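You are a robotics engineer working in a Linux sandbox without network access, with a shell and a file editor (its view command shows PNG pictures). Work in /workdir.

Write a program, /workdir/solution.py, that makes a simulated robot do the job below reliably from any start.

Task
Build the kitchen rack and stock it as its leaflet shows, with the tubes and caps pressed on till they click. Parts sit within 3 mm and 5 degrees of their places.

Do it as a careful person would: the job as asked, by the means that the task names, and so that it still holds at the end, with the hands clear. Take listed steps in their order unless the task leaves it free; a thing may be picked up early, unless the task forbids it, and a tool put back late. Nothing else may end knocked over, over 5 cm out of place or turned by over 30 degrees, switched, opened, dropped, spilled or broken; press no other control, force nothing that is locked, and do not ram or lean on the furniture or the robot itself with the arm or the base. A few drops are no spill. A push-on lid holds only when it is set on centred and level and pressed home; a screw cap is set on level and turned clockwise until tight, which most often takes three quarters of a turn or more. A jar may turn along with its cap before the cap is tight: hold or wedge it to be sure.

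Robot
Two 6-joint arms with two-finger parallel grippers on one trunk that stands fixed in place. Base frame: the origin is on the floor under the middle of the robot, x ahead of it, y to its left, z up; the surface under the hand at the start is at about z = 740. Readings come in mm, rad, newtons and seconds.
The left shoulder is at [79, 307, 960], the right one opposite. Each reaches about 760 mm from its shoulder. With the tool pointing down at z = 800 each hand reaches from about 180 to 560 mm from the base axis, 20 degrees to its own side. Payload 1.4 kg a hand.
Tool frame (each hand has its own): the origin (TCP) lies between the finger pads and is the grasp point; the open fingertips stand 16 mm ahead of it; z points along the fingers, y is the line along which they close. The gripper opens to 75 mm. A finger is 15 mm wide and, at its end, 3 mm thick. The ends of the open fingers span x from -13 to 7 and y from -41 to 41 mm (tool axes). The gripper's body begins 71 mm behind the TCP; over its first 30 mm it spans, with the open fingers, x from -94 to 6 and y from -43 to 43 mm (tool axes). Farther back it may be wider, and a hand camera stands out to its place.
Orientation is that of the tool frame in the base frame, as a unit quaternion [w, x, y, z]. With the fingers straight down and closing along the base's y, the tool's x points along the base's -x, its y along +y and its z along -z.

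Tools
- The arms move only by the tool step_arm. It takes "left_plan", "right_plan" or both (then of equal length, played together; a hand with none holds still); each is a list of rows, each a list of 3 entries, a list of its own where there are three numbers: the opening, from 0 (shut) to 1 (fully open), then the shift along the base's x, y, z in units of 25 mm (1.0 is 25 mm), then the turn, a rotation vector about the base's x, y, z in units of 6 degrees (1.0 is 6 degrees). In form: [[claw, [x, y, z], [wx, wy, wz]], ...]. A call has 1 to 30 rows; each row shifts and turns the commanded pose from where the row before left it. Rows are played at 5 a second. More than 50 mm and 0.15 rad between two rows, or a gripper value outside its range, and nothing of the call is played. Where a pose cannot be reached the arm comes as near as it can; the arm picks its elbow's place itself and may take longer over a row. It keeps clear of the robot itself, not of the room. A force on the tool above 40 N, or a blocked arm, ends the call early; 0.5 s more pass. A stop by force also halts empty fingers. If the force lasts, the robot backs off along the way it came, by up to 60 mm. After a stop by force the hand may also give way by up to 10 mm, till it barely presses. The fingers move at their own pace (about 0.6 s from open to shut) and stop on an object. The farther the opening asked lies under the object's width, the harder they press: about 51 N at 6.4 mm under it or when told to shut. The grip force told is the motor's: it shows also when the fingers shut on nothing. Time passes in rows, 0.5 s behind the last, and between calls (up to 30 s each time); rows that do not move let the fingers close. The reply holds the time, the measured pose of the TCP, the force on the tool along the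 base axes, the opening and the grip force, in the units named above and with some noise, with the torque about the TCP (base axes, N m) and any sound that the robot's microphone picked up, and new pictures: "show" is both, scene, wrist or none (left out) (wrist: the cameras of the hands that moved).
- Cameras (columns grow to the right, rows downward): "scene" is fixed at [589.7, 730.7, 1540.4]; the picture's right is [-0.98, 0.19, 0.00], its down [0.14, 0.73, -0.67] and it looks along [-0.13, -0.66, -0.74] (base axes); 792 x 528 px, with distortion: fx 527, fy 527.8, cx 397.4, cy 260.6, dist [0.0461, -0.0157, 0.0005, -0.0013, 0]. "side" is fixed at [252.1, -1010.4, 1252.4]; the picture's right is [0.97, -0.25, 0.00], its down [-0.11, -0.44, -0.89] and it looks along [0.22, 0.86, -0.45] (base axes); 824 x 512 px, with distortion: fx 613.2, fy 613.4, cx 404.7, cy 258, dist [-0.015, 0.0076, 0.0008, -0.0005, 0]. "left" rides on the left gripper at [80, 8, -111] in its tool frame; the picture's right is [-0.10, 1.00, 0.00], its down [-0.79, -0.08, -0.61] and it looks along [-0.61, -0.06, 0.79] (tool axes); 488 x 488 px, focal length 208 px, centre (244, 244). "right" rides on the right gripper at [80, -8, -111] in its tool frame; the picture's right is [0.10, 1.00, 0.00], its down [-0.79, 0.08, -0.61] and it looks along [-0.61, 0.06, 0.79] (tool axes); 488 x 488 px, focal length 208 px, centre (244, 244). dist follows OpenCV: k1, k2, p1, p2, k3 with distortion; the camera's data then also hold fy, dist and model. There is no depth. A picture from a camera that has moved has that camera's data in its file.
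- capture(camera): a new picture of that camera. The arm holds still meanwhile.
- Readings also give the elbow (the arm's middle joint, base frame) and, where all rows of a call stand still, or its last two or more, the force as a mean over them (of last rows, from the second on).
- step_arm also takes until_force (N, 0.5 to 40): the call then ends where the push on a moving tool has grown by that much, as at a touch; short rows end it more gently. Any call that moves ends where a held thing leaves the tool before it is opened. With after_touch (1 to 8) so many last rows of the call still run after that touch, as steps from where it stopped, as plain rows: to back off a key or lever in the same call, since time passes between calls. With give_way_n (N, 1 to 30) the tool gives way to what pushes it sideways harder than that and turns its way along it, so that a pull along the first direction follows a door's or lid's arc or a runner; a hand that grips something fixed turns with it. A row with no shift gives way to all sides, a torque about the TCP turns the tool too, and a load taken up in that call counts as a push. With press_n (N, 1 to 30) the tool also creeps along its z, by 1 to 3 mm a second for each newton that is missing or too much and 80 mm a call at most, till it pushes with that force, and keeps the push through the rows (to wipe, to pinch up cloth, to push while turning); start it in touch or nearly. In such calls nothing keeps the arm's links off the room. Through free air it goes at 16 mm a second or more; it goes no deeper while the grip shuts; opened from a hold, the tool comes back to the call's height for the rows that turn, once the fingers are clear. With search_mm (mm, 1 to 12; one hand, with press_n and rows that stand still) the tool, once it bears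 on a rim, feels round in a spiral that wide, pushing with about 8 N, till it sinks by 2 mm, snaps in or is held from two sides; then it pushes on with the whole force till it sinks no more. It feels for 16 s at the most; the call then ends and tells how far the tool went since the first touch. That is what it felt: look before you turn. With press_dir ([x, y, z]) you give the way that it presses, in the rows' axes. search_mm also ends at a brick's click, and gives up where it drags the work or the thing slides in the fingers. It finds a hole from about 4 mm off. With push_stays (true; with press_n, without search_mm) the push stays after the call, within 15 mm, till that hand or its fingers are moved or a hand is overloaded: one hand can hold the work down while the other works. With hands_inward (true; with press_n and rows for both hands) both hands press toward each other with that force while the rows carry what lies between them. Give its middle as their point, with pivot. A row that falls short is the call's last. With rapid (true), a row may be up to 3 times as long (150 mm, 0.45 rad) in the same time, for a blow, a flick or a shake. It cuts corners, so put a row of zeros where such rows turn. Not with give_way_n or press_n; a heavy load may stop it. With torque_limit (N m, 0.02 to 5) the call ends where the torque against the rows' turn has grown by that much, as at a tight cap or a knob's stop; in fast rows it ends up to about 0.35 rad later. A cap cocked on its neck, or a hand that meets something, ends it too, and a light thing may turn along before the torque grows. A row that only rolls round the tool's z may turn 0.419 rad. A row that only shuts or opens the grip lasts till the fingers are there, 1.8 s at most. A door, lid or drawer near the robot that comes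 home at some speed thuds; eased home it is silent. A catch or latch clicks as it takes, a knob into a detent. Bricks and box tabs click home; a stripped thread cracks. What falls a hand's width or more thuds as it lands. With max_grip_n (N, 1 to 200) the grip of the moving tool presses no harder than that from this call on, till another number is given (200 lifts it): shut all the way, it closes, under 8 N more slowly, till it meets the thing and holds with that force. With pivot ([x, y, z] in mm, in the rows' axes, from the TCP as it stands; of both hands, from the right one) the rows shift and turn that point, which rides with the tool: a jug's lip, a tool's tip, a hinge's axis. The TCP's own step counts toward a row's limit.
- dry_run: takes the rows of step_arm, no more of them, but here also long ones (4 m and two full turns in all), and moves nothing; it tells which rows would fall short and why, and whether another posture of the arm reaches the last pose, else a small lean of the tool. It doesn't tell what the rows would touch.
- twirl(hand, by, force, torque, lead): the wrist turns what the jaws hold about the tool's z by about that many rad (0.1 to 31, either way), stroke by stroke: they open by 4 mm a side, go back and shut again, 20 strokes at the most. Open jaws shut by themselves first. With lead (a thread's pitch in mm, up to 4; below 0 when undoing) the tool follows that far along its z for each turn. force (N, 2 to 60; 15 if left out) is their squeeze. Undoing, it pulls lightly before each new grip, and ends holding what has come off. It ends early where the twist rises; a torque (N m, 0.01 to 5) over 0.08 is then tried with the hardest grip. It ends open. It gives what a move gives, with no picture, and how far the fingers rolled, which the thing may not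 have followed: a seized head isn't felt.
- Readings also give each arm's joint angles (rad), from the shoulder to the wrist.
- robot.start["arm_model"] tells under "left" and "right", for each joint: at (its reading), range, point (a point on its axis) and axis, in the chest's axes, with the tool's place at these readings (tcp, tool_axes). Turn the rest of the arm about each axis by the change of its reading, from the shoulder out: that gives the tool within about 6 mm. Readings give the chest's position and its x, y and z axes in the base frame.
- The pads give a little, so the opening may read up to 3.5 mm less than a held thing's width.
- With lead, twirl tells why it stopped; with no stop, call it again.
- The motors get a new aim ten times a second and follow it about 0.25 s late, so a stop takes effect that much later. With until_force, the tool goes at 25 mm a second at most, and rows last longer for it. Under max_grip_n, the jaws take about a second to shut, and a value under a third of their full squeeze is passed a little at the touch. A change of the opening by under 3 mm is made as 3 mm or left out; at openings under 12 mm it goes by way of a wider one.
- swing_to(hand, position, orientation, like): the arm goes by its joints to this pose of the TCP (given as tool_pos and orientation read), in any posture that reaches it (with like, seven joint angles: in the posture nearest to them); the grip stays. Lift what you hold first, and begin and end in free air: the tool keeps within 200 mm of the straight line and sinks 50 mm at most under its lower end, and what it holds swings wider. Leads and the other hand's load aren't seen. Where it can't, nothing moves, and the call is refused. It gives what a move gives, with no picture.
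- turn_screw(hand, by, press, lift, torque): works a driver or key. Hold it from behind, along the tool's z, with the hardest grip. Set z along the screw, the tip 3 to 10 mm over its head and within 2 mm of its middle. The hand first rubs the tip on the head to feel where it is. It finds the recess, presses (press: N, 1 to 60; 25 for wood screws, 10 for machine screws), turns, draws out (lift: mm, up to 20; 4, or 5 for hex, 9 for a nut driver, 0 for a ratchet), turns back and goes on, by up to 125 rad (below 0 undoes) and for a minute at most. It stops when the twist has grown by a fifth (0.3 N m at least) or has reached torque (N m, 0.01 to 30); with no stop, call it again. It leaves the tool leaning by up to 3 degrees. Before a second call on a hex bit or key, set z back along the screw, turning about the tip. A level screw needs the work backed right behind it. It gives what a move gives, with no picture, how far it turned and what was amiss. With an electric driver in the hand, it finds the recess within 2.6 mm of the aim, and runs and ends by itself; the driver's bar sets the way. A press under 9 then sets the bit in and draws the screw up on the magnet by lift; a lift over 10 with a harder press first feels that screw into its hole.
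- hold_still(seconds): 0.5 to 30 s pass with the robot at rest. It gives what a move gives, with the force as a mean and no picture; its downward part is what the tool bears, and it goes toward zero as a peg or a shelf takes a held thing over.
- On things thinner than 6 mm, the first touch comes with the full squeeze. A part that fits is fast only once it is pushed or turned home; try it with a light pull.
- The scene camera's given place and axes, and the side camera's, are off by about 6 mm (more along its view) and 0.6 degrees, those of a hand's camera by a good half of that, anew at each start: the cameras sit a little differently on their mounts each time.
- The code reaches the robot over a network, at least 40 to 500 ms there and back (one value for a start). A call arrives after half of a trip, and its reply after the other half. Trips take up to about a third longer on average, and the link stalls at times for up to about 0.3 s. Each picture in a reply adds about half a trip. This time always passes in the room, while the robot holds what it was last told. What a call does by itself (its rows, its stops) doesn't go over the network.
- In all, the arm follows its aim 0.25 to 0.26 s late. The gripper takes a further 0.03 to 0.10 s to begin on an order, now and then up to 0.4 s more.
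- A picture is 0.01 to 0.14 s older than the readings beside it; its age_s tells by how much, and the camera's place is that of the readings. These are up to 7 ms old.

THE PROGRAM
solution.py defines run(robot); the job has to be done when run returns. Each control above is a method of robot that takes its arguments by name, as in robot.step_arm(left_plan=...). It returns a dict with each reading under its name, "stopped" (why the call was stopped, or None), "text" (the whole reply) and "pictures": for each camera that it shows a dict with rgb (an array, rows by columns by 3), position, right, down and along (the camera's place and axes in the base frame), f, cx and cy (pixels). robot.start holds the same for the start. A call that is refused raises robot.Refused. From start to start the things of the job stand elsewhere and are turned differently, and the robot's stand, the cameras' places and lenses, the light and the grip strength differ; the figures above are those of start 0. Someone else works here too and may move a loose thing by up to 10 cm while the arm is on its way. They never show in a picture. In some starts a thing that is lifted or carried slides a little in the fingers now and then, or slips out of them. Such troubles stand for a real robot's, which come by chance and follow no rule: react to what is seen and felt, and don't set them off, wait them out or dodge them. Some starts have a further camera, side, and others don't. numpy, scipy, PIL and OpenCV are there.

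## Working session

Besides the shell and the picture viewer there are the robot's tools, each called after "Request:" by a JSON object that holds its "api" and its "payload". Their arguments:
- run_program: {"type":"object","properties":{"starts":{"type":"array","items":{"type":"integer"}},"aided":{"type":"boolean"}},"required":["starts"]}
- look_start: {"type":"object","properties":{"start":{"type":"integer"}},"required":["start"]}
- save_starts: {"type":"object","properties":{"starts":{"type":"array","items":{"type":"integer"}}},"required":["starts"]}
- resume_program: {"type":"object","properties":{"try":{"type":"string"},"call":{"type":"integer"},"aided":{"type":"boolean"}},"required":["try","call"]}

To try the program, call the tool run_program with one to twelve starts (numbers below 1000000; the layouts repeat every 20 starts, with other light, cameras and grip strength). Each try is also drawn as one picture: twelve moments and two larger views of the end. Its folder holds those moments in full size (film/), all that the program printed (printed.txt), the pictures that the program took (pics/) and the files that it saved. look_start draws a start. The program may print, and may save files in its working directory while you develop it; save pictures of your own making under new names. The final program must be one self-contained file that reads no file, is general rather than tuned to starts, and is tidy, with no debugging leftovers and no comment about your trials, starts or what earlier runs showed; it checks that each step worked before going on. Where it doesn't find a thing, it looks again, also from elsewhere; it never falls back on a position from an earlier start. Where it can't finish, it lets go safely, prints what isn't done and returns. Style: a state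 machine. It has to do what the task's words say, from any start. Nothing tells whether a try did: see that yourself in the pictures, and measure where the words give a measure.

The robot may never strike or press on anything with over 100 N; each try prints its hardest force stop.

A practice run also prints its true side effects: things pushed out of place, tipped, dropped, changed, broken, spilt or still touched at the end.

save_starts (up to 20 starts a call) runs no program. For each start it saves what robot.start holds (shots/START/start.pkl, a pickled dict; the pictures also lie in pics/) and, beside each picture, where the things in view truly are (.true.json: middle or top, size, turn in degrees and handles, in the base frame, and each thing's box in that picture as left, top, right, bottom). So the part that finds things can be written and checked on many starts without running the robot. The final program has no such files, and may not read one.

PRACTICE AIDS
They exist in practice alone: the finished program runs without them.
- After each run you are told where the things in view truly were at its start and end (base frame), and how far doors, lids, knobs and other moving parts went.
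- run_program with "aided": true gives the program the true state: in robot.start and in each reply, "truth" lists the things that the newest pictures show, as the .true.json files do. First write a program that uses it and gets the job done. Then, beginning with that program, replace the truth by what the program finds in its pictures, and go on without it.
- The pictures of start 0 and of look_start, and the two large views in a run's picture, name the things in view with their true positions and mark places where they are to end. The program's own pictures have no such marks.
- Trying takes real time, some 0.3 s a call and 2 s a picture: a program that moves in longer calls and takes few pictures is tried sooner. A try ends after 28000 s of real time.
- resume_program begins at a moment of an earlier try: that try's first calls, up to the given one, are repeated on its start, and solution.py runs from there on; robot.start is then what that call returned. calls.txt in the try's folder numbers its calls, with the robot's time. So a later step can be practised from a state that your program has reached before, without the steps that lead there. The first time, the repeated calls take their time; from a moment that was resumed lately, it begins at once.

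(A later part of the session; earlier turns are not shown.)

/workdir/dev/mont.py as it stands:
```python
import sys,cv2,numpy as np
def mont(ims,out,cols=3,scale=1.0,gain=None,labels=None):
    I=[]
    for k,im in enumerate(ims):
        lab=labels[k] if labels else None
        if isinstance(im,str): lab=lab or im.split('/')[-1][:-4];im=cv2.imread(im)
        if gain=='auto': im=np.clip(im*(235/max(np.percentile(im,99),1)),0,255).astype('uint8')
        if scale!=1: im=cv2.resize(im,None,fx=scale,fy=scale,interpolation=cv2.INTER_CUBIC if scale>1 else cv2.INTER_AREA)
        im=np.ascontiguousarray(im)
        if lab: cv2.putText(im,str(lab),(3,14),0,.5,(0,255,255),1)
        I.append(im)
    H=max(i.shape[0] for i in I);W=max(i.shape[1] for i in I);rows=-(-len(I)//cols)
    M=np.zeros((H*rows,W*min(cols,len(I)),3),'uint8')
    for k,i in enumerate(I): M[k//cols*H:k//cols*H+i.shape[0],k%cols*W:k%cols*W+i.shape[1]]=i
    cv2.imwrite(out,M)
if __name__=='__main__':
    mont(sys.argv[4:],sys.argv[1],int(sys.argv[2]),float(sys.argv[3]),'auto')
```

View /tmp/a.png

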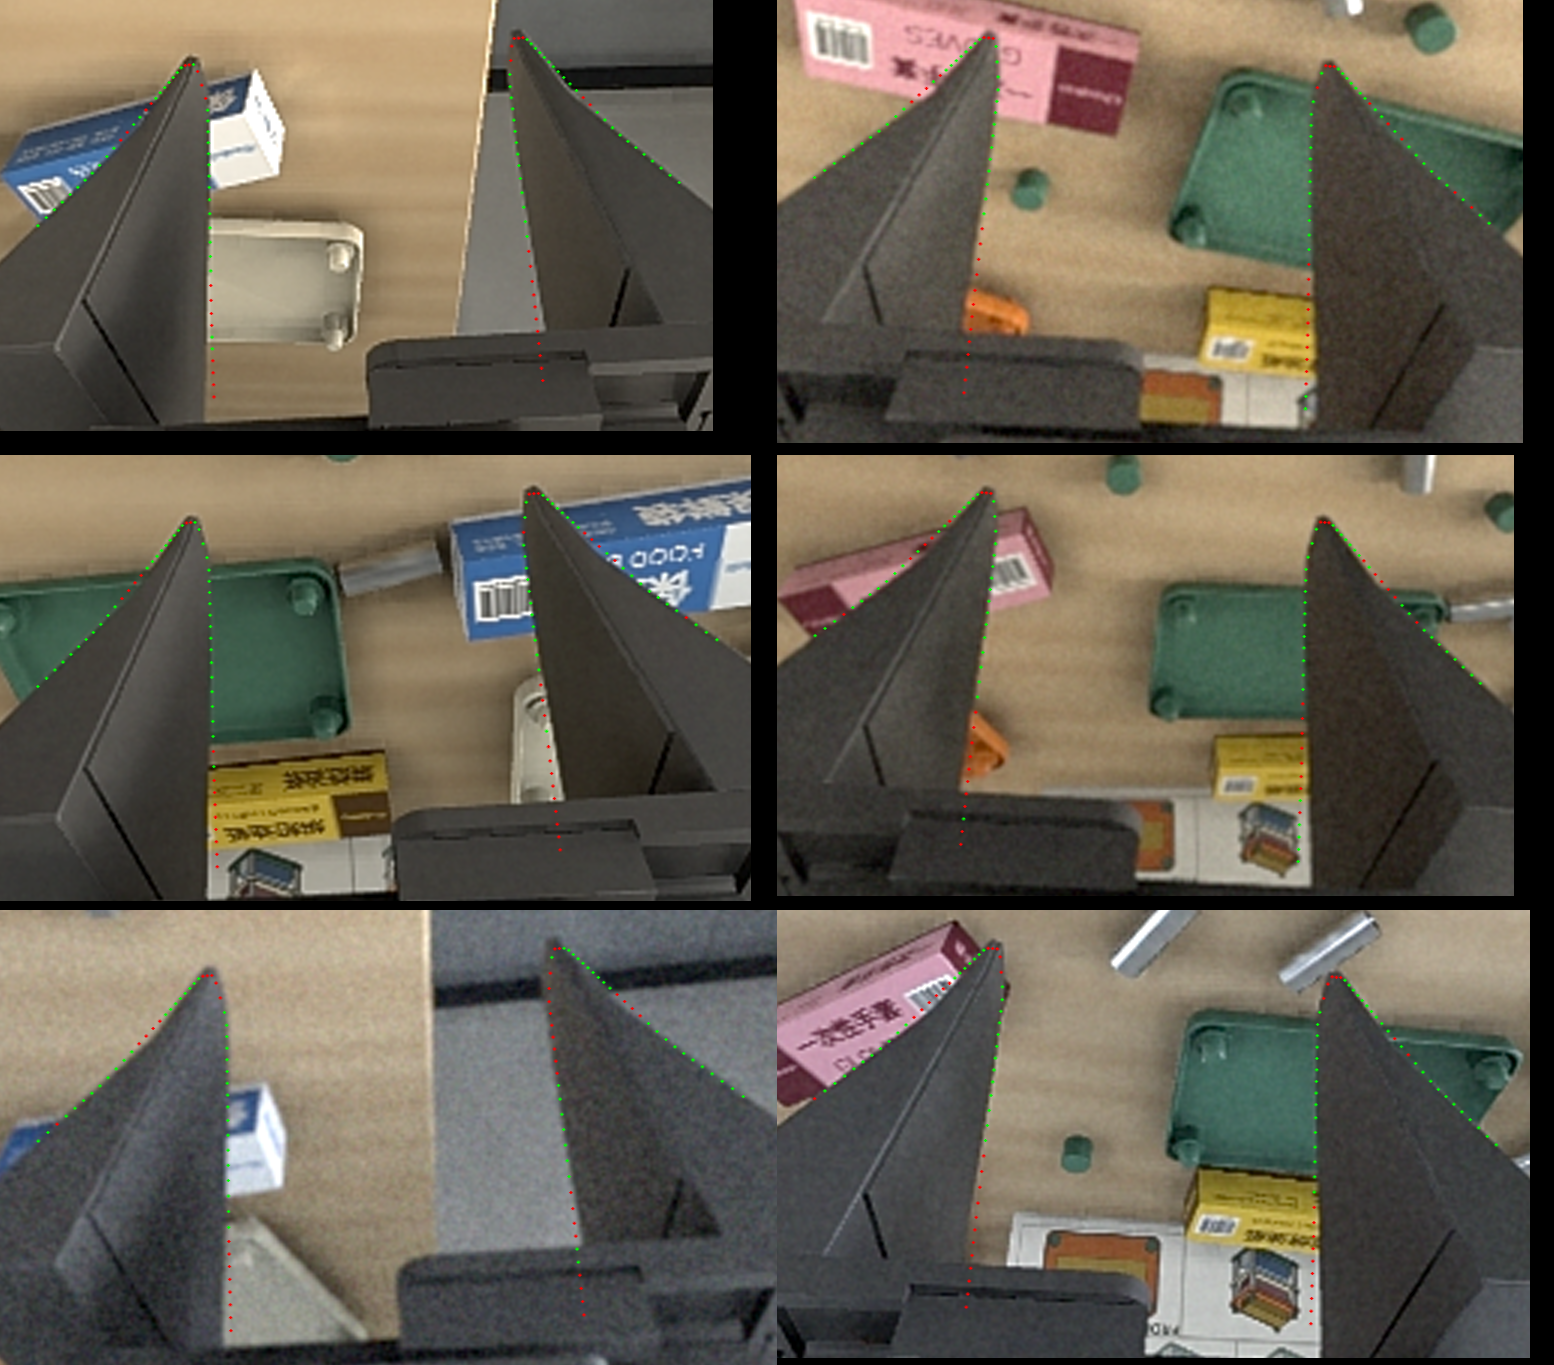

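```bash
cd /workdir; ls; wc -l src/*.py dev/*.py; cat src/p1_geometry.py src/p2_shapes.py
```

```text
dev
pics
runs
shots
solution.py
src
start0
  144 src/p1_geometry.py
  179 src/p2_shapes.py
  267 src/p3_vision.py
   79 src/p4_arm.py
   20 dev/ba0.py
   12 dev/cal0.py
   52 dev/cal1.py
   53 dev/cal2.py
   25 dev/col0.py
   18 dev/core.py
   13 dev/fing.py
  115 dev/fit0.py
   55 dev/kin.py
   17 dev/mont.py
   47 dev/mot.py
   13 dev/truth.py
   17 dev/v0.py
 1126 total
"""Builds the kitchen rack and stocks it as its leaflet shows.

The arms are soft and their readings are off, so every step is guided by the hand
cameras: known outlines are fitted to the pictures, and one Kalman filter keeps the
errors of both arms and the places of all parts. Units are mm, rad and newtons.
"""
import itertools

import cv2
import numpy as np
from scipy.spatial import ConvexHull
from scipy.spatial.transform import Rotation

# ---------------------------------------------------------------- geometry

X, Y, Z = np.eye(3)
DEG = np.pi / 180
TABLE_Z = 740.0


def norm(v):
    return np.linalg.norm(v, axis=-1)


def unit(v):
    return v / (norm(v)[..., None] + 1e-12)


def frame(R=np.eye(3), p=(0, 0, 0)):
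    """Pose matrices from rotations and places; both may be stacks."""
    R, p = np.asarray(R, float), np.asarray(p, float)
    T = np.zeros(np.broadcast_shapes(R.shape[:-2], p.shape[:-1]) + (4, 4))
    T[..., :3, :3], T[..., :3, 3], T[..., 3, 3] = R, p, 1
    return T


def shift(x=0.0, y=0.0, z=0.0):
    return frame(p=np.stack(np.broadcast_arrays(x, y, z), -1))


def spin(axis, angle):
    """Turn about the x, y or z axis (0, 1, 2)."""
    angle = np.asarray(angle, float)
    T = np.zeros(angle.shape + (4, 4))
    i, j = (axis + 1) % 3, (axis + 2) % 3
    T[..., i, i] = T[..., j, j] = np.cos(angle)
    T[..., j, i], T[..., i, j] = np.sin(angle), -np.sin(angle)
    T[..., axis, axis] = T[..., 3, 3] = 1
    return T


def inverse(T):
    R = np.swapaxes(T[..., :3, :3], -1, -2)
    return frame(R, -(R @ T[..., :3, 3:])[..., 0])


def apply(T, points):
    return points @ np.swapaxes(T[..., :3, :3], -1, -2) + T[..., None, :3, 3]


def moved(T, by):
    """The pose shifted along the world's axes."""
    return frame(T[..., :3, :3], T[..., :3, 3] + by)


def nudge(twist):
    """Pose of a small shift and turn, given as six numbers."""
    return frame(Rotation.from_rotvec(twist[..., 3:]).as_matrix(), twist[..., :3])


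def twist_of(T):
    return np.concatenate([T[..., :3, 3], Rotation.from_matrix(T[..., :3, :3]).as_rotvec()], -1)


def adjoint(T):
    """Takes a twist in T's own axes to the axes that T is given in."""
    R, p = T[:3, :3], T[:3, 3]
    return np.block([[R, np.cross(p, R.T).T], [np.zeros((3, 3)), R]])


def heading(v):
    return np.arctan2(v[..., 1], v[..., 0])


def angle_between(a, b):
    return np.arccos(np.clip((unit(a) * unit(b)).sum(-1), -1, 1))


def blend(A, B, n):
    """n poses from just after A up to B, with the origin on a straight line."""
    u = np.arange(1, n + 1)[:, None] / n
    turn = Rotation.from_matrix(B[:3, :3] @ A[:3, :3].T).as_rotvec()
    return frame(Rotation.from_rotvec(u * turn).as_matrix() @ A[:3, :3], A[:3, 3] + u * (B - A)[:3, 3])


# ---------------------------------------------------------------- arm kinematics

JOINT_LOW = np.array([-2.583, -1.536, 0.035, -1.536, 0.035, -2.059])
JOINT_HIGH = np.array([3.019, 2.059, 3.054, 1.536, 3.107, 2.059])
UPPER_ARM, FOREARM, WRIST_DROP = 264.0, (245.0, 60.0), 74.0
FINGERS_DOWN = frame(np.diag([-1.0, 1, -1]))
WRIST_TO_TOOL = FINGERS_DOWN @ shift(44, 0, 166.3)


def link_frames(side, q):
    """Frames behind each of the six joints, then the tool's; side is 1 for left, -1 for right."""
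    q = np.moveaxis(np.asarray(q, float), -1, 0)
    steps = (shift(60, 300 * side, 960) @ spin(2, -side * q[0]),
             shift(20) @ spin(1, q[1]),
             shift(z=UPPER_ARM) @ spin(1, q[2] - np.pi / 2),
             shift(FOREARM[0], 0, FOREARM[1]) @ spin(1, q[3] - np.pi / 2),
             shift(z=-WRIST_DROP) @ spin(0, side * (q[4] - np.pi / 2)),
             spin(2, side * q[5]),
             WRIST_TO_TOOL)
    return list(itertools.accumulate(steps, np.matmul))


def joints_for(side, tool):
    """Joint angles for tool poses, and the slack (mm) left to full stretch or to a joint's end."""
    wrist = tool @ inverse(WRIST_TO_TOOL)
    w = wrist[..., :3, 3] - (60, 300 * side, 960)
    swing = heading(w)
    M = spin(2, -swing) @ wrist
    pitch = np.arctan2(M[..., 0, 2], M[..., 2, 2])
    lean = np.arcsin(np.clip(-M[..., 1, 2], -1, 1))
    roll = np.arctan2(M[..., 1, 0], M[..., 1, 1])
    r = np.hypot(w[..., 0], w[..., 1]) - 20 + WRIST_DROP * np.sin(pitch)
    z = w[..., 2] + WRIST_DROP * np.cos(pitch)
    a, b, span = UPPER_ARM, np.hypot(*FOREARM), np.hypot(r, z)
    d = np.clip(span, 30, a + b - 1e-6)
    rise = np.arctan2(z, r)
    upper = np.pi / 2 - rise - np.arccos((a * a + d * d - b * b) / (2 * a * d))
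    fore = np.arctan2(FOREARM[1], FOREARM[0]) - rise + np.arccos((b * b + d * d - a * a) / (2 * b * d))
    q = np.stack([-side * swing, upper, fore - upper + np.pi / 2, pitch - fore + np.pi / 2,
                  side * lean + np.pi / 2, side * roll], -1)
    room = np.minimum(q - JOINT_LOW, JOINT_HIGH - q).min(-1)
    return q, np.minimum(a + b - span, 200 * room)


def aimed(azimuth, tilt, roll=0.0):
    """Tool turned from straight down: leaning by tilt toward azimuth, then about its closing normal."""
    return spin(2, azimuth) @ spin(0, roll) @ spin(1, -np.asarray(tilt, float)) @ FINGERS_DOWN


# ---------------------------------------------------------------- shapes

TRAY_HALF, TRAY_CORNER, TRAY_WALL, TRAY_FLOOR, TRAY_RIM = (115.0, 75.0), 14.0, 2.5, 4.0, 18.0
PEGS = np.array([[97.0, 57, 0], [-97, 57, 0], [-97, -57, 0], [97, -57, 0]])
PEG_RADIUS, PEG_TOP, COLLAR_RADIUS = 7.6, 32.0, 12.0
BASE_PADS, SHELF_FEET = 3.0, 12.0
TUBE_RADIUS, TUBE_BORE = 11.0, 8.0
CAP_RADIUS, CAP_HEIGHT = 12.0, 21.0
BOX_LENGTH, BOX_WIDTH = 180.0, 56.0
FULL_OPENING, FINGERTIP = 75.0, 16.0

# Colours are log(R/G) and log(B/G) less those of the table, each with its spread.
GREEN = [(-0.58, 0.08, 0.24, 0.16)]
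BEIGE = [(-0.13, 0.14, 0.06, 0.07)]
ORANGE = [(0.50, -0.60, 0.17, 0.30)]
STEEL = [(-0.17, 0.27, 0.09, 0.14)]
BLUE = [(-0.65, 0.65, 0.30, 0.22), (-0.16, 0.25, 0.08, 0.10)]
PINK = [(0.22, 0.34, 0.14, 0.13), (0.60, 0.40, 0.30, 0.20)]
YELLOW = [(0.04, -0.90, 0.12, 0.35), (0.22, -0.30, 0.12, 0.16)]


class Hull:
    """A convex piece of a solid."""

    def __init__(self, points):
        self.points = np.asarray(points, float)
        self.planes = np.unique(ConvexHull(self.points).equations.round(5), axis=0)
        self.middle = (self.points.min(0) + self.points.max(0)) / 2
        self.radius = norm(self.points - self.middle).max()


def block(xs, ys, zs):
    return Hull(list(itertools.product(xs, ys, zs)))


def around(n):
    a = (np.arange(n) + 0.5) * 2 * np.pi / n
    return np.c_[np.cos(a), np.sin(a), np.zeros(n)]


def column(at, profile, n=16):
    """Upright round piece; profile lists (height, radius)."""
    return Hull(np.vstack([at + around(n) * r * 1.01 + Z * z for z, r in profile]))


def line(a, b, n):
    """Samples on an edge: their places, and the half step to the next one."""
    a, b = np.asarray(a, float), np.asarray(b, float)
    return a + (np.arange(n)[:, None] + 0.5) / n * (b - a), np.tile((b - a) / n / 2, (n, 1))


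def ring(at, radius, n):
    return at + around(n) * radius, np.cross(Z, around(n)) * radius * np.pi / n * 0.6


def rounded_outline(inset):
    """Corner arcs of the tray's outline, in order, as (points, outward normals)."""
    normals = around(16)
    centres = np.sign(normals) * (TRAY_HALF[0] - TRAY_CORNER, TRAY_HALF[1] - TRAY_CORNER, 0)
    return centres + normals * (TRAY_CORNER - inset), normals


def tray_loop(inset, z):
    points, normals = rounded_outline(inset)
    a, b = TRAY_HALF[0] - inset, TRAY_HALF[1] - inset
    u, v = TRAY_HALF[0] - TRAY_CORNER, TRAY_HALF[1] - TRAY_CORNER
    return ([(points + Z * z, np.cross(Z, normals) * 1.5)]
            + [line((-u, s * b, z), (u, s * b, z), 24) for s in (1, -1)]
            + [line((s * a, -v, z), (s * a, v, z), 15) for s in (1, -1)])


class Shape:
    """A solid with the edges by which it is known in a picture.

    Outlines count only where something else lies behind them, creases wherever they show.
    Flanks are upright cones (place, z0, r0, z1, r1, samples) whose edges depend on the eye.
    """

    def __init__(self, hulls, colours, outlines=(), creases=(), flanks=(), bulk=None):
        self.hulls, self.colours, self.flanks = hulls, np.array(colours), flanks
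        self.outlines, self.creases = list(outlines), list(creases)
        self.bulk = bulk or hulls
        self.radius = max(norm(h.points).max() for h in hulls)

    def edges(self, eye):
        parts = list(self.outlines)
        for at, z0, r0, z1, r1, n in self.flanks:
            to_eye = (eye - at)[:2]
            half = np.arccos(np.clip((r0 + (r1 - r0) * (eye[2] - z0) / (z1 - z0)) / norm(to_eye), -1, 1))
            for a in heading(to_eye) + half, heading(to_eye) - half:
                out = np.array([np.cos(a), np.sin(a), 0])
                parts.append(line(at + out * r0 + Z * z0, at + out * r1 + Z * z1, n))
        count = sum(len(p[0]) for p in parts)
        points, steps = map(np.vstack, zip(*parts, *self.creases))
        return points, steps, np.arange(len(points)) >= count

    def depth(self, eye, rays):
        """How far unit rays from the eye run before they meet the solid."""
        nearest = np.full(len(rays), np.inf)
        for hull in self.hulls:
            to_hull = hull.middle - eye
            close = np.flatnonzero(to_hull @ to_hull - np.maximum(rays @ to_hull, 0) ** 2 < hull.radius ** 2)
            if len(close):
                slope = rays[close] @ hull.planes[:, :3].T + 1e-12
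                t = -(hull.planes[:, :3] @ eye + hull.planes[:, 3]) / slope
                enter = np.where(slope < 0, t, -np.inf).max(1)
                hit = (enter < np.where(slope > 0, t, np.inf).min(1)) & (enter > 0)
                nearest[close] = np.minimum(nearest[close], np.where(hit, enter, np.inf))
        return nearest


def tray_shape(colours, feet):
    """Base or shelf; the origin is the middle of its underside."""
    outer, inner, under = (rounded_outline(i)[0] for i in (-0.25, TRAY_WALL, 1.5))
    hulls = [Hull(np.vstack([under, outer + Z * 2.5, outer + Z * TRAY_FLOOR]))]
    for i in range(1, 17, 2):
        for piece in [(i + k) % 16 for k in (0, 1)], [(i + k) % 16 for k in (1, 2)]:
            wall = np.vstack([outer[piece], inner[piece]])
            hulls.append(Hull(np.vstack([wall + Z * 2.5, wall + Z * TRAY_RIM])))
    bulk = [Hull(np.vstack([outer[[0, 3, 4, 7, 8, 11, 12, 15]] + Z * z for z in (0, TRAY_RIM)]))]
    outlines = tray_loop(0, TRAY_RIM) + tray_loop(TRAY_WALL, TRAY_RIM) + tray_loop(1, 1)
    creases, flanks = [], []
    for at in PEGS:
        peg = [(TRAY_RIM, PEG_RADIUS), (PEG_TOP - 3.5, PEG_RADIUS), (PEG_TOP, 5.5)]
        hulls += [column(at, [(TRAY_FLOOR, COLLAR_RADIUS), (TRAY_RIM, COLLAR_RADIUS)]), column(at, peg)]
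        bulk.append(column(at, [(-feet, PEG_RADIUS), (PEG_TOP, PEG_RADIUS)], 8))
        creases += [ring(at + Z * TRAY_RIM, COLLAR_RADIUS, 16), ring(at + Z * PEG_TOP, 5.5, 10)]
        corner = np.sign(at) * (TRAY_HALF[0] - TRAY_CORNER, TRAY_HALF[1] - TRAY_CORNER, 0)
        flanks += [(at, TRAY_FLOOR, COLLAR_RADIUS, TRAY_RIM, COLLAR_RADIUS, 3), (at, *peg[0], *peg[1], 4),
                   (at, *peg[1], *peg[2], 1), (corner, 3, TRAY_CORNER, TRAY_RIM - 1, TRAY_CORNER, 3)]
        if feet > BASE_PADS:
            foot = [(0, PEG_RADIUS), (3.5 - feet, PEG_RADIUS), (-feet, 5.5)]
            hulls.append(column(at, foot))
            flanks.append((at, *foot[0], *foot[1], 3))
            outlines.append(ring(at - Z * feet, 5.5, 10))
    return Shape(hulls, colours, outlines, creases, flanks, bulk)


def tube_shape(length):
    """The origin is the tube's middle, z its axis."""
    origin, ends = np.zeros(3), (-length / 2, length / 2)
    profile = [(z, TUBE_RADIUS) for z in ends]
    return Shape([column(origin, profile)], STEEL, [ring(Z * z, TUBE_RADIUS, 20) for z in ends],
                 [ring(Z * z, TUBE_BORE, 14) for z in ends], [(origin, *profile[0], *profile[1], 16)],
                 [column(origin, profile, 8)])


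def cap_shape():
    """The origin is the middle of the cap's mouth."""
    origin, profile = np.zeros(3), [(0, CAP_RADIUS), (CAP_HEIGHT, CAP_RADIUS)]
    return Shape([column(origin, profile)], GREEN, [ring(Z * z, r, 24) for z, r in profile], [],
                 [(origin, *profile[0], *profile[1], 6)], [column(origin, profile, 8)])


def box_shape(height, colours):
    """The origin is the middle of the box's bottom."""
    hull = block((-BOX_LENGTH / 2, BOX_LENGTH / 2), (-BOX_WIDTH / 2, BOX_WIDTH / 2), (0, height))
    edges = [line(a, b, int(norm(b - a) / 12) + 6)
             for a, b in itertools.combinations(hull.points, 2) if np.count_nonzero(a - b) == 1]
    return Shape([hull], colours, [], edges)


# A finger in tool axes, y from its pad: (z, x of its back, x of its front, thickness).
FINGER = [(16, -5, 7, 3), (0, -20, 7, 7), (-20, -38, 7, 12), (-35, -53, 7, 18), (-50, -94, 7, 30), (-71, -94, 7, 30)]
HAND_BODY = [block((-94, 6), (-43, 43), (-90, -71)), column(np.array([-44.0, 0, 0]), [(-90, 30), (-200, 30)], 8)]


def hand_shape(opening):
    """The gripper at an opening, in tool axes."""
    hulls, outlines = list(HAND_BODY), []
    for s in (1, -1):
        levels = [np.array([(x, s * (opening / 2 + y), z) for x in (back, front) for y in (0, thick)])
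                  for z, back, front, thick in FINGER]
        hulls += [Hull(np.vstack(pair)) for pair in zip(levels, levels[1:])]
        outlines += [line(a[k], b[k], 8) for a, b in zip(levels[:3], levels[1:]) for k in (0, 3)]
        outlines += [line(levels[0][2], levels[0][k], 3) for k in (0, 3)]
    return Shape(hulls, STEEL, outlines)
```

```bash
cd /workdir; cat src/p3_vision.py src/p4_arm.py; cat dev/core.py dev/fing.py
```

```text
# ---------------------------------------------------------------- belief and pictures

class Belief:
    """One Gaussian over the errors of the arms, the cameras and the parts' places."""

    def __init__(self):
        self.x, self.P = np.zeros(0), np.zeros((0, 0))
        self.things = []

    def add(self, spread, mean=0.0):
        at = slice(len(self.x), len(self.x) + len(spread))
        self.x = np.r_[self.x, np.zeros(len(spread)) + mean]
        self.P = np.pad(self.P, (0, len(spread)))
        self.forget(at, spread)
        return at

    def forget(self, at, spread):
        self.P[at], self.P[:, at] = 0, 0
        self.P[at, at] = np.diag(np.square(spread))

    def loosen(self, at, spread):
        self.P[at, at] += np.diag(np.square(spread))

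    def columns(self, at, block):
        J = np.zeros((6, len(self.x)))
        J[:, at] = block
        return J

    def update(self, G, step, information):
        """Takes in a fit that moved the twist G x by step and added this information on it."""
        PG = self.P @ G.T
        S = G @ PG
        self.x += PG @ np.linalg.solve(S + 1e-12 * np.eye(6), step)
        self.P -= PG @ np.linalg.solve(information @ S + np.eye(6), information) @ PG.T
        self.P = (self.P + self.P.T) / 2
        for thing in self.things:
            thing.local = thing.local @ nudge(self.x[thing.at])
            self.x[thing.at] = 0


def spread(across, up, tilt, turn):
    """Doubt in a pose: mm across and along its z, degrees of tilt and of turn about its z."""
    return np.array([across, across, up, tilt * DEG, tilt * DEG, turn * DEG])


class Thing:
    """Anything with a pose, given in the world or in a parent (a hand or another thing)."""

    def __init__(self, belief, kind, shape, pose, doubt, parent=None):
        self.belief, self.kind, self.shape = belief, kind, shape
        self.local, self.parent, self.at = pose, parent, belief.add(doubt)
        belief.things.append(self)

    @property
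    def pose(self):
        return self.local if self.parent is None else self.parent.pose @ self.local

    @property
    def place(self):
        return self.pose[:3, 3]

    def jacobian(self):
        J = self.belief.columns(self.at, adjoint(self.pose))
        return J if self.parent is None else J + self.parent.jacobian()

    def put(self, local, doubt, parent=None):
        self.local, self.parent = local, parent
        self.belief.forget(self.at, doubt)


class Picture:
    """A camera's picture, with its colours measured against the table's."""

    def __init__(self, data, camera, table_colour=None):
        self.camera, self.data = camera, data
        self.rgb = data["rgb"].astype(np.float32)
        self.size = np.array(self.rgb.shape[1::-1])
        self.focal = np.array([data["f"], data.get("fy", data["f"])])
        self.centre = np.array([data["cx"], data["cy"]]) - 0.5
        self.bend = data.get("dist", np.zeros(5))
        soft = cv2.GaussianBlur(self.rgb, (0, 0), 1.0)
        self.noise = 1.0 + 2.0 * np.median(np.abs(self.rgb - soft)[::3, ::3])
        self.light = soft.mean(2) + 2
        self.colour = np.log(soft[..., [0, 2]] + 2) - np.log(soft[..., 1:2] + 2)
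        self.table_colour = self.find_table_colour(table_colour)
        self.colour -= self.table_colour

    def find_table_colour(self, earlier):
        grid = np.mgrid[240:800:12, -520:580:12, TABLE_Z:TABLE_Z + 1].reshape(3, -1).T
        uv, seen = self.pixels(apply(inverse(self.camera.pose), grid))
        colours = self.colour[uv[seen, 1].astype(int), uv[seen, 0].astype(int)]
        expected, width = ((0.16, -0.27), (0.13, 0.17)) if earlier is None else (earlier, (0.08, 0.12))
        wooden = colours[(np.abs(colours - expected) < width).all(1)]
        found = np.median(wooden, 0) if len(wooden) > 100 else np.array(expected)
        return np.float32(found if earlier is None else (found + 2 * earlier) / 3)

    def project(self, points):
        """Pixels of points given in the camera's axes."""
        u = points[..., :2] / np.maximum(points[..., 2:], 1)
        if np.any(self.bend):
            k1, k2, p1, p2 = self.bend[:4]
            r2 = np.minimum((u * u).sum(-1, keepdims=True), 2)
            u = u * (1 + k1 * r2 + k2 * r2 * r2 + 2 * (u @ (p2, p1))[..., None]) + r2 * (p2, p1)
        return u * self.focal + self.centre

    def pixels(self, points, border=3):
        uv = self.project(points)
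        return uv, (points[..., 2] > 15) & (uv > border).all(-1) & (uv < self.size - 1 - border).all(-1)

    def likeness(self, colours, window=(slice(None), slice(None))):
        """From 0 to 1, how well each pixel has one of these colours."""
        off = [(self.colour[window] - np.float32(c[:2])) / np.float32(c[2:]) for c in colours]
        return np.exp(-0.5 * np.min([(o * o).sum(-1) for o in off], 0))

    def sample(self, image, uv):
        flat = uv.reshape(len(uv), -1, 2).astype(np.float32)
        values = cv2.remap(image, flat, None, cv2.INTER_LINEAR, borderMode=cv2.BORDER_REPLICATE)
        return values.reshape(uv.shape[:-1] + image.shape[2:])


class Outline:
    """The edges of a shape that a picture should show, with the shape at a pose in the camera's axes."""

    def __init__(self, picture, shape, pose, screens):
        self.picture, self.shape = picture, shape
        eye = inverse(pose)[:3, 3]
        points, steps, crease = shape.edges(eye)
        seen = picture.pixels(apply(pose, points), 4)[1]
        points, steps, crease = points[seen], steps[seen], crease[seen]
        at = apply(pose, points)
        along = picture.project(apply(pose, points + steps)) - picture.project(at)
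        normal = unit(along)[:, ::-1] * (1, -1)
        aside = np.c_[normal, np.zeros(len(at))] * at[:, 2:] / picture.focal[0]
        far = norm(at)
        own = shape.depth(eye, unit(np.vstack([at + 0.9 * aside, at - 0.9 * aside])) @ pose[:3, :3]).reshape(2, -1)
        wide = unit(np.vstack([at + 2.5 * aside, at - 2.5 * aside]))
        other = np.full(len(wide), np.inf)
        for screen, screen_pose in screens:
            other = np.minimum(other, screen.depth(inverse(screen_pose)[:3, 3], wide @ screen_pose[:3, :3]))
        free = (own.max(0) > far - 2.5) & (other.reshape(2, -1).min(0) > far - 3)
        stands_out = (own.max(0) > far + 7) & (own.min(0) < far + 7)
        keep = free & (stands_out | crease) & (norm(along) > 0.15)
        normal[own[0] < own[1]] *= -1
        self.points, self.normal = points[keep], normal[keep]
        self.border = np.isinf(own.max(0))[keep]
        self.half = np.clip(norm(along), 0.7, 3.0)[keep]
        self.weight = np.where(self.border, 1.0, 0.35) * np.clip(norm(along)[keep], 0.3, 1.5) / 1.5

    def pixels(self, pose):
        return self.picture.project(apply(pose, self.points))

    def slopes(self, pose):
        """How each sample's pixel moves with a twist in the shape's axes."""
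        step = np.array([0.05] * 3 + [0.0005] * 3)
        return np.moveaxis((self.pixels(pose @ nudge(np.diag(step))) - self.pixels(pose)) / step[:, None, None], 0, -1)

    def scorer(self, pose, blur, reach):
        """A function that rates many poses near this one by how well the edges meet the picture."""
        picture, uv = self.picture, self.pixels(pose)
        low = np.clip(uv.min(0) - reach, 0, picture.size - 8).astype(int)
        high = np.clip(uv.max(0) + reach, low + 8, picture.size).astype(int)
        window = (slice(low[1], high[1]), slice(low[0], high[0]))
        layers = np.dstack([picture.likeness(self.shape.colours, window), picture.colour[window] * 5,
                            np.log(picture.light[window]) * 2]).astype(np.float32)
        layers = cv2.GaussianBlur(layers, (0, 0), blur)
        gy, gx = (g * np.float32(2.5 * np.hypot(blur, 1)) for g in np.gradient(layers, axis=(0, 1)))
        tensor = np.dstack([(a[..., 1:] * b[..., 1:]).sum(2) for a, b in ((gx, gx), (gx, gy), (gy, gy))])
        tensor /= tensor[..., :1] + tensor[..., 2:] + 0.4
        field = np.pad(np.dstack([gx[..., 0], gy[..., 0], tensor]), ((1, 1), (1, 1), (0, 0)))
        pick = np.unique(np.linspace(0, len(uv) - 1, 160).astype(int))
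        (nx, ny), border = self.normal[pick].T, self.border[pick]
        mix = np.c_[-nx * border, -ny * border, nx * nx - 0.3, 2 * nx * ny, ny * ny - 0.3]
        mix = np.float32(mix * self.weight[pick, None] / self.weight[pick].sum())

        def score(poses):
            at = np.clip(picture.project(apply(poses, self.points[pick])) - low + 1.5, 0, high - low + 1).astype(int)
            return np.einsum("hsk,sk->h", field[at[..., 1], at[..., 0]], mix)
        return score

    def find_edges(self, pose, reach):
        """Offsets along each normal at which the picture has an edge, and how sure each one is."""
        picture, uv = self.picture, self.pixels(pose)
        s = np.arange(-reach - 3.5, reach + 3.6, 0.5)
        along = self.normal[:, ::-1] * (1, -1) * self.half[:, None]
        grid = uv[:, None, None] + s[:, None, None] * self.normal[:, None, None]
        profile = picture.sample(picture.rgb, grid + np.linspace(-1, 1, 5)[:, None] * along[:, None, None]).mean(2)
        inner, outer = profile[:, 3:-6] + profile[:, 4:-5], profile[:, 5:-4] + profile[:, 6:-3]
        inner, outer = (inner + profile[:, 2:-7]) / 3, (outer + profile[:, 7:-2]) / 3
        level = norm(profile).mean(1, keepdims=True) + 5
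        hue = norm(np.cross(inner, outer)) / level
        shade = np.abs(norm(outer) - norm(inner))
        strength = np.hypot(hue, shade * np.where(self.border, 0.2, 0.5)[:, None])
        before, here, after = strength[:, :-2], strength[:, 1:-1], strength[:, 2:]
        offset = s[5:-6] + 0.25 + 0.25 * np.clip((before - after) / np.minimum(before - 2 * here + after, -1e-6), -1, 1)
        floor = 0.012 * level + 0.25 * picture.noise
        sure = ((here >= before) & (here > after)) * here ** 2 / (here ** 2 + floor ** 2)
        sure *= np.minimum(here / (strength.max(1, keepdims=True) + 1e-6) * 2, 1)
        inside = np.log(profile[:, 1:-10] + 2)
        off = [(inside[..., [0, 2]] - inside[..., 1:2] - picture.table_colour - c[:2]) / c[2:] for c in self.shape.colours]
        alike = np.exp(-0.125 * np.min([(o * o).sum(-1) for o in off], 0))
        return offset, sure * np.where(self.border[:, None], 0.3 + 0.7 * alike, 1)


class Fit:
    """The pose of a thing that best explains one picture, given what was believed before."""

    def __init__(self, picture, thing, screens):
        self.thing, self.quality, self.count = thing, 0.0, 0
        to_camera = inverse(picture.camera.pose)
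        screens = [(shape, to_camera @ pose) for shape, pose in screens]
        self.start = to_camera @ thing.pose
        self.G = adjoint(inverse(thing.pose)) @ (thing.jacobian() - picture.camera.jacobian())
        self.prior = self.G @ thing.belief.P @ self.G.T + np.diag(spread(0.05, 0.05, 0.02, 0.02) ** 2)
        self.step = np.zeros(6)
        for stage in (self.search, self.refine, self.refine):
            self.outline = Outline(picture, thing.shape, self.pose, screens)
            if self.outline.weight.sum() < 6:
                self.quality = 0.0
                return
            stage()

    @property
    def pose(self):
        return self.start @ nudge(self.step)

    def search(self):
        """Narrows a cloud of guesses down to the best, from coarse to fine."""
        slopes = self.outline.slopes(self.start)
        doubt = np.sqrt(np.percentile(np.einsum("sik,kl,sil->s", slopes, self.prior, slopes), 80))
        if doubt < 1.0:
            return
        rng, root = np.random.default_rng(0), np.linalg.cholesky(self.prior)
        guesses = rng.normal(size=(int(np.clip(200 * doubt, 400, 2500)), 6)) * 1.3
        blur = np.clip(doubt / 3, 1.2, 4)
        for width in (0.45, 0.3, 0.2, 0.12, 0.08):
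            score = self.outline.scorer(self.start, blur, 4 * doubt + 8)
            rating = score(self.start @ nudge(guesses @ root.T)) - 0.004 * (guesses ** 2).sum(1)
            best = guesses[np.argsort(-rating)[:20]]
            pairs = rng.integers(0, 20, (3, 350))
            fresh = best[pairs[0] // 2] + 0.6 * (best[pairs[1]] - best[pairs[2]])
            guesses = np.vstack([best, fresh + rng.normal(size=fresh.shape) * width * min(1, 3 / doubt)])
            blur = max(blur * 0.7, 0.8)
        self.step = root @ best[0]

    def refine(self):
        outline = self.outline
        offset, sure = outline.find_edges(self.pose, 3)
        J = np.einsum("si,sik->sk", outline.normal, outline.slopes(self.pose))
        begin, stiffness = self.step.copy(), np.linalg.inv(self.prior)
        scale = min(1, 30 / outline.weight.sum()) / 0.4 ** 2
        for width in (1.5, 1.1, 0.8, 0.7, 0.6):
            miss = offset - (J @ (self.step - begin))[:, None]
            vote = sure * np.exp(-0.5 * (miss / width) ** 2)
            total = vote.sum(1)
            weight = scale * outline.weight * total / (total + 0.15)
            self.information = J.T @ (J * weight[:, None])
            pull = J.T @ (weight * (vote * miss).sum(1) / (total + 1e-9)) - stiffness @ self.step
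            self.step = self.step + np.linalg.solve(self.information + stiffness, pull)
        self.met = (sure * (np.abs(miss) < 1.0)).max(1)
        self.quality = np.average(self.met, weights=outline.weight)
        self.count = outline.weight.sum()
        self.surprise = np.sqrt(self.step @ stiffness @ self.step)

    def accept(self):
        self.thing.belief.update(self.G, self.step, self.information)


# ---------------------------------------------------------------- arms

class Arm:
    """One arm: its readings, its command, and the model of how the true pose departs from them."""

    def __init__(self, belief, name, readings):
        self.belief, self.name, self.side = belief, name, 1 if name == "left" else -1
        self.offsets = belief.add(np.array([1, 1, 1, 2, 2, 2]) * DEG)
        self.waves = belief.add(np.full(12, 0.5 * DEG))
        self.backlash = belief.add(np.full(6, 0.08 * DEG), 0.08 * DEG)
        self.footing = belief.add(spread(6, 4, 0.7, 0.3))
        self.rest = belief.add(self.REST)
        self.q, self.lag, self.held, self.shape, self.opening = None, np.zeros(6), None, None, -1
        self.read(readings)
        self.command, self.claw = self.reading, min(1.0, self.opening / FULL_OPENING)
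        right, along = np.array([-0.0977 * self.side, 0.9952, 0]), np.array([-0.61, -0.0597 * self.side, 0.7902])
        mount = frame(Rotation.from_matrix(np.c_[right, np.cross(along, right), along]).as_matrix(), (80, 8 * self.side, -111.3))
        self.camera = Thing(belief, name, None, mount, spread(2.5, 3.5, 0.4, 0.4), self)
        self.fingers = Thing(belief, "fingers", self.shape, frame(), spread(0.1, 0.1, 0.05, 0.05), self)

    REST = spread(0.9, 0.9, 0.3, 0.3)

    def read(self, readings):
        w, x, y, z = readings[self.name + "_orientation"]
        self.reading = frame(Rotation.from_quat([x, y, z, w]).as_matrix(), readings[self.name + "_tool_pos"])
        self.force = np.array(readings.get(self.name + "_mean force", readings[self.name + "_ft_force"]), float)
        opening = readings[self.name + "_gripper_width"]
        if abs(opening - self.opening) > 0.25:
            self.opening, self.shape = opening, hand_shape(opening)
        q = np.delete(readings[self.name + "_joint angles"], 2)
        if self.q is not None and np.abs(q - self.q).max() > 0.0015:
            self.lag = np.clip(self.lag + (q - self.q) / (0.15 * DEG), -1, 1)
            keep = np.exp(-norm(q - self.q) / 0.8 - 0.04)
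            belief = self.belief
            belief.x[self.rest] *= keep
            belief.P[self.rest] *= keep
            belief.P[:, self.rest] *= keep
            belief.loosen(self.rest, self.REST * np.sqrt(1 - keep ** 2))
        self.q = q

    def joint_errors(self, q):
        x = self.belief.x
        return x[self.offsets] + x[self.waves][:6] * np.sin(q) + x[self.waves][6:] * np.cos(q) - x[self.backlash] * self.lag

    @property
    def foot(self):
        origin = shift(60, 300 * self.side, 920)
        return origin @ nudge(self.belief.x[self.footing]) @ inverse(origin)

    @property
    def links(self):
        return [self.foot @ T for T in link_frames(self.side, self.q + self.joint_errors(self.q))]

    @property
    def pose(self):
        """Where the tool truly is."""
        fine = inverse(link_frames(self.side, self.q)[-1]) @ self.reading
        return self.links[-1] @ fine @ nudge(self.belief.x[self.rest])

    def jacobian(self):
        belief, signs = self.belief, (-self.side, 1, 1, 1, self.side, self.side)
        axes = np.array([s * adjoint(T)[:, 3 + k] for T, k, s in zip(self.links, (2, 1, 1, 1, 0, 2), signs)]).T
        J = belief.columns(self.offsets, axes)
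        J[:, self.waves] = np.c_[axes * np.sin(self.q), axes * np.cos(self.q)]
        J[:, self.backlash] = -axes * self.lag
        J[:, self.footing] = adjoint(shift(60, 300 * self.side, 920))
        J[:, self.rest] = adjoint(self.pose)
        return J

    def joints(self, tool):
        """Joint readings at which the tool truly has these poses, and the slack left there."""
        q, slack = joints_for(self.side, inverse(self.foot) @ tool @ inverse(nudge(self.belief.x[self.rest])))
        q = q - self.joint_errors(q - self.joint_errors(q))
        return q, np.minimum(slack, 200 * np.minimum(q - JOINT_LOW, JOINT_HIGH - q).min(-1))

    def reading_for(self, tool):
        return link_frames(self.side, self.joints(tool)[0])[-1]


import glob
for _f in sorted(glob.glob('/workdir/src/p*.py')):
    exec(compile(open(_f).read(),_f,'exec'),globals())
import pickle,sys
sys.path.insert(0,'/workdir/dev')
from mont import mont
np.set_printoptions(precision=2,suppress=True,linewidth=170)
def bright(rgb): return np.clip((rgb[...,::-1]/max(np.percentile(rgb,99),1))**.8*240,0,255).astype('uint8')
def draw(pic,fits,sc=3,crop=True,pad=12):
    im=cv2.resize(bright(pic.rgb),None,fx=sc,fy=sc,interpolation=cv2.INTER_CUBIC);U=[]
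    for F in fits:
        if not len(F.outline.points): continue
        uv=F.outline.pixels(F.pose);U.append(uv);met=getattr(F,'met',np.zeros(len(uv)))
        if len(met)!=len(uv): met=np.zeros(len(uv))
        for u,b,m in zip(uv,F.outline.border,met): cv2.circle(im,tuple(np.int32(((u+.5)*sc-.5)*16)),15,((0,255,0) if b else (255,255,0)) if m>.4 else (0,0,255),-1,cv2.LINE_AA,4)
    if crop and U:
        U=np.vstack(U);a=np.int32(np.maximum(U.min(0)-pad,0)*sc);b=np.int32((U.max(0)+pad)*sc);im=im[a[1]:b[1],a[0]:b[0]]
    return np.ascontiguousarray(im)
from core import *
import core,time
D=[pickle.load(open(f'/workdir/shots/{s}/start.pkl','rb')) for s in range(20)]
def fitall():
    out=[]
    for d in D:
        for h in ('left','right'):
            b=Belief();a=Arm(b,h,d);pic=Picture(d['pictures'][h],a.camera);F=Fit(pic,a.fingers,[]);out.append((pic,F,a))
    return out
if __name__=='__main__':
    t=time.time();O=fitall();print((time.time()-t)/40)
    print(np.array([F.quality for _,F,_ in O]));S=np.array([F.step for _,F,_ in O]);print(S.mean(0),S.std(0))
    mont([draw(p,[F],3) for p,F,a in O[:6]],'/tmp/a.png',2)
```

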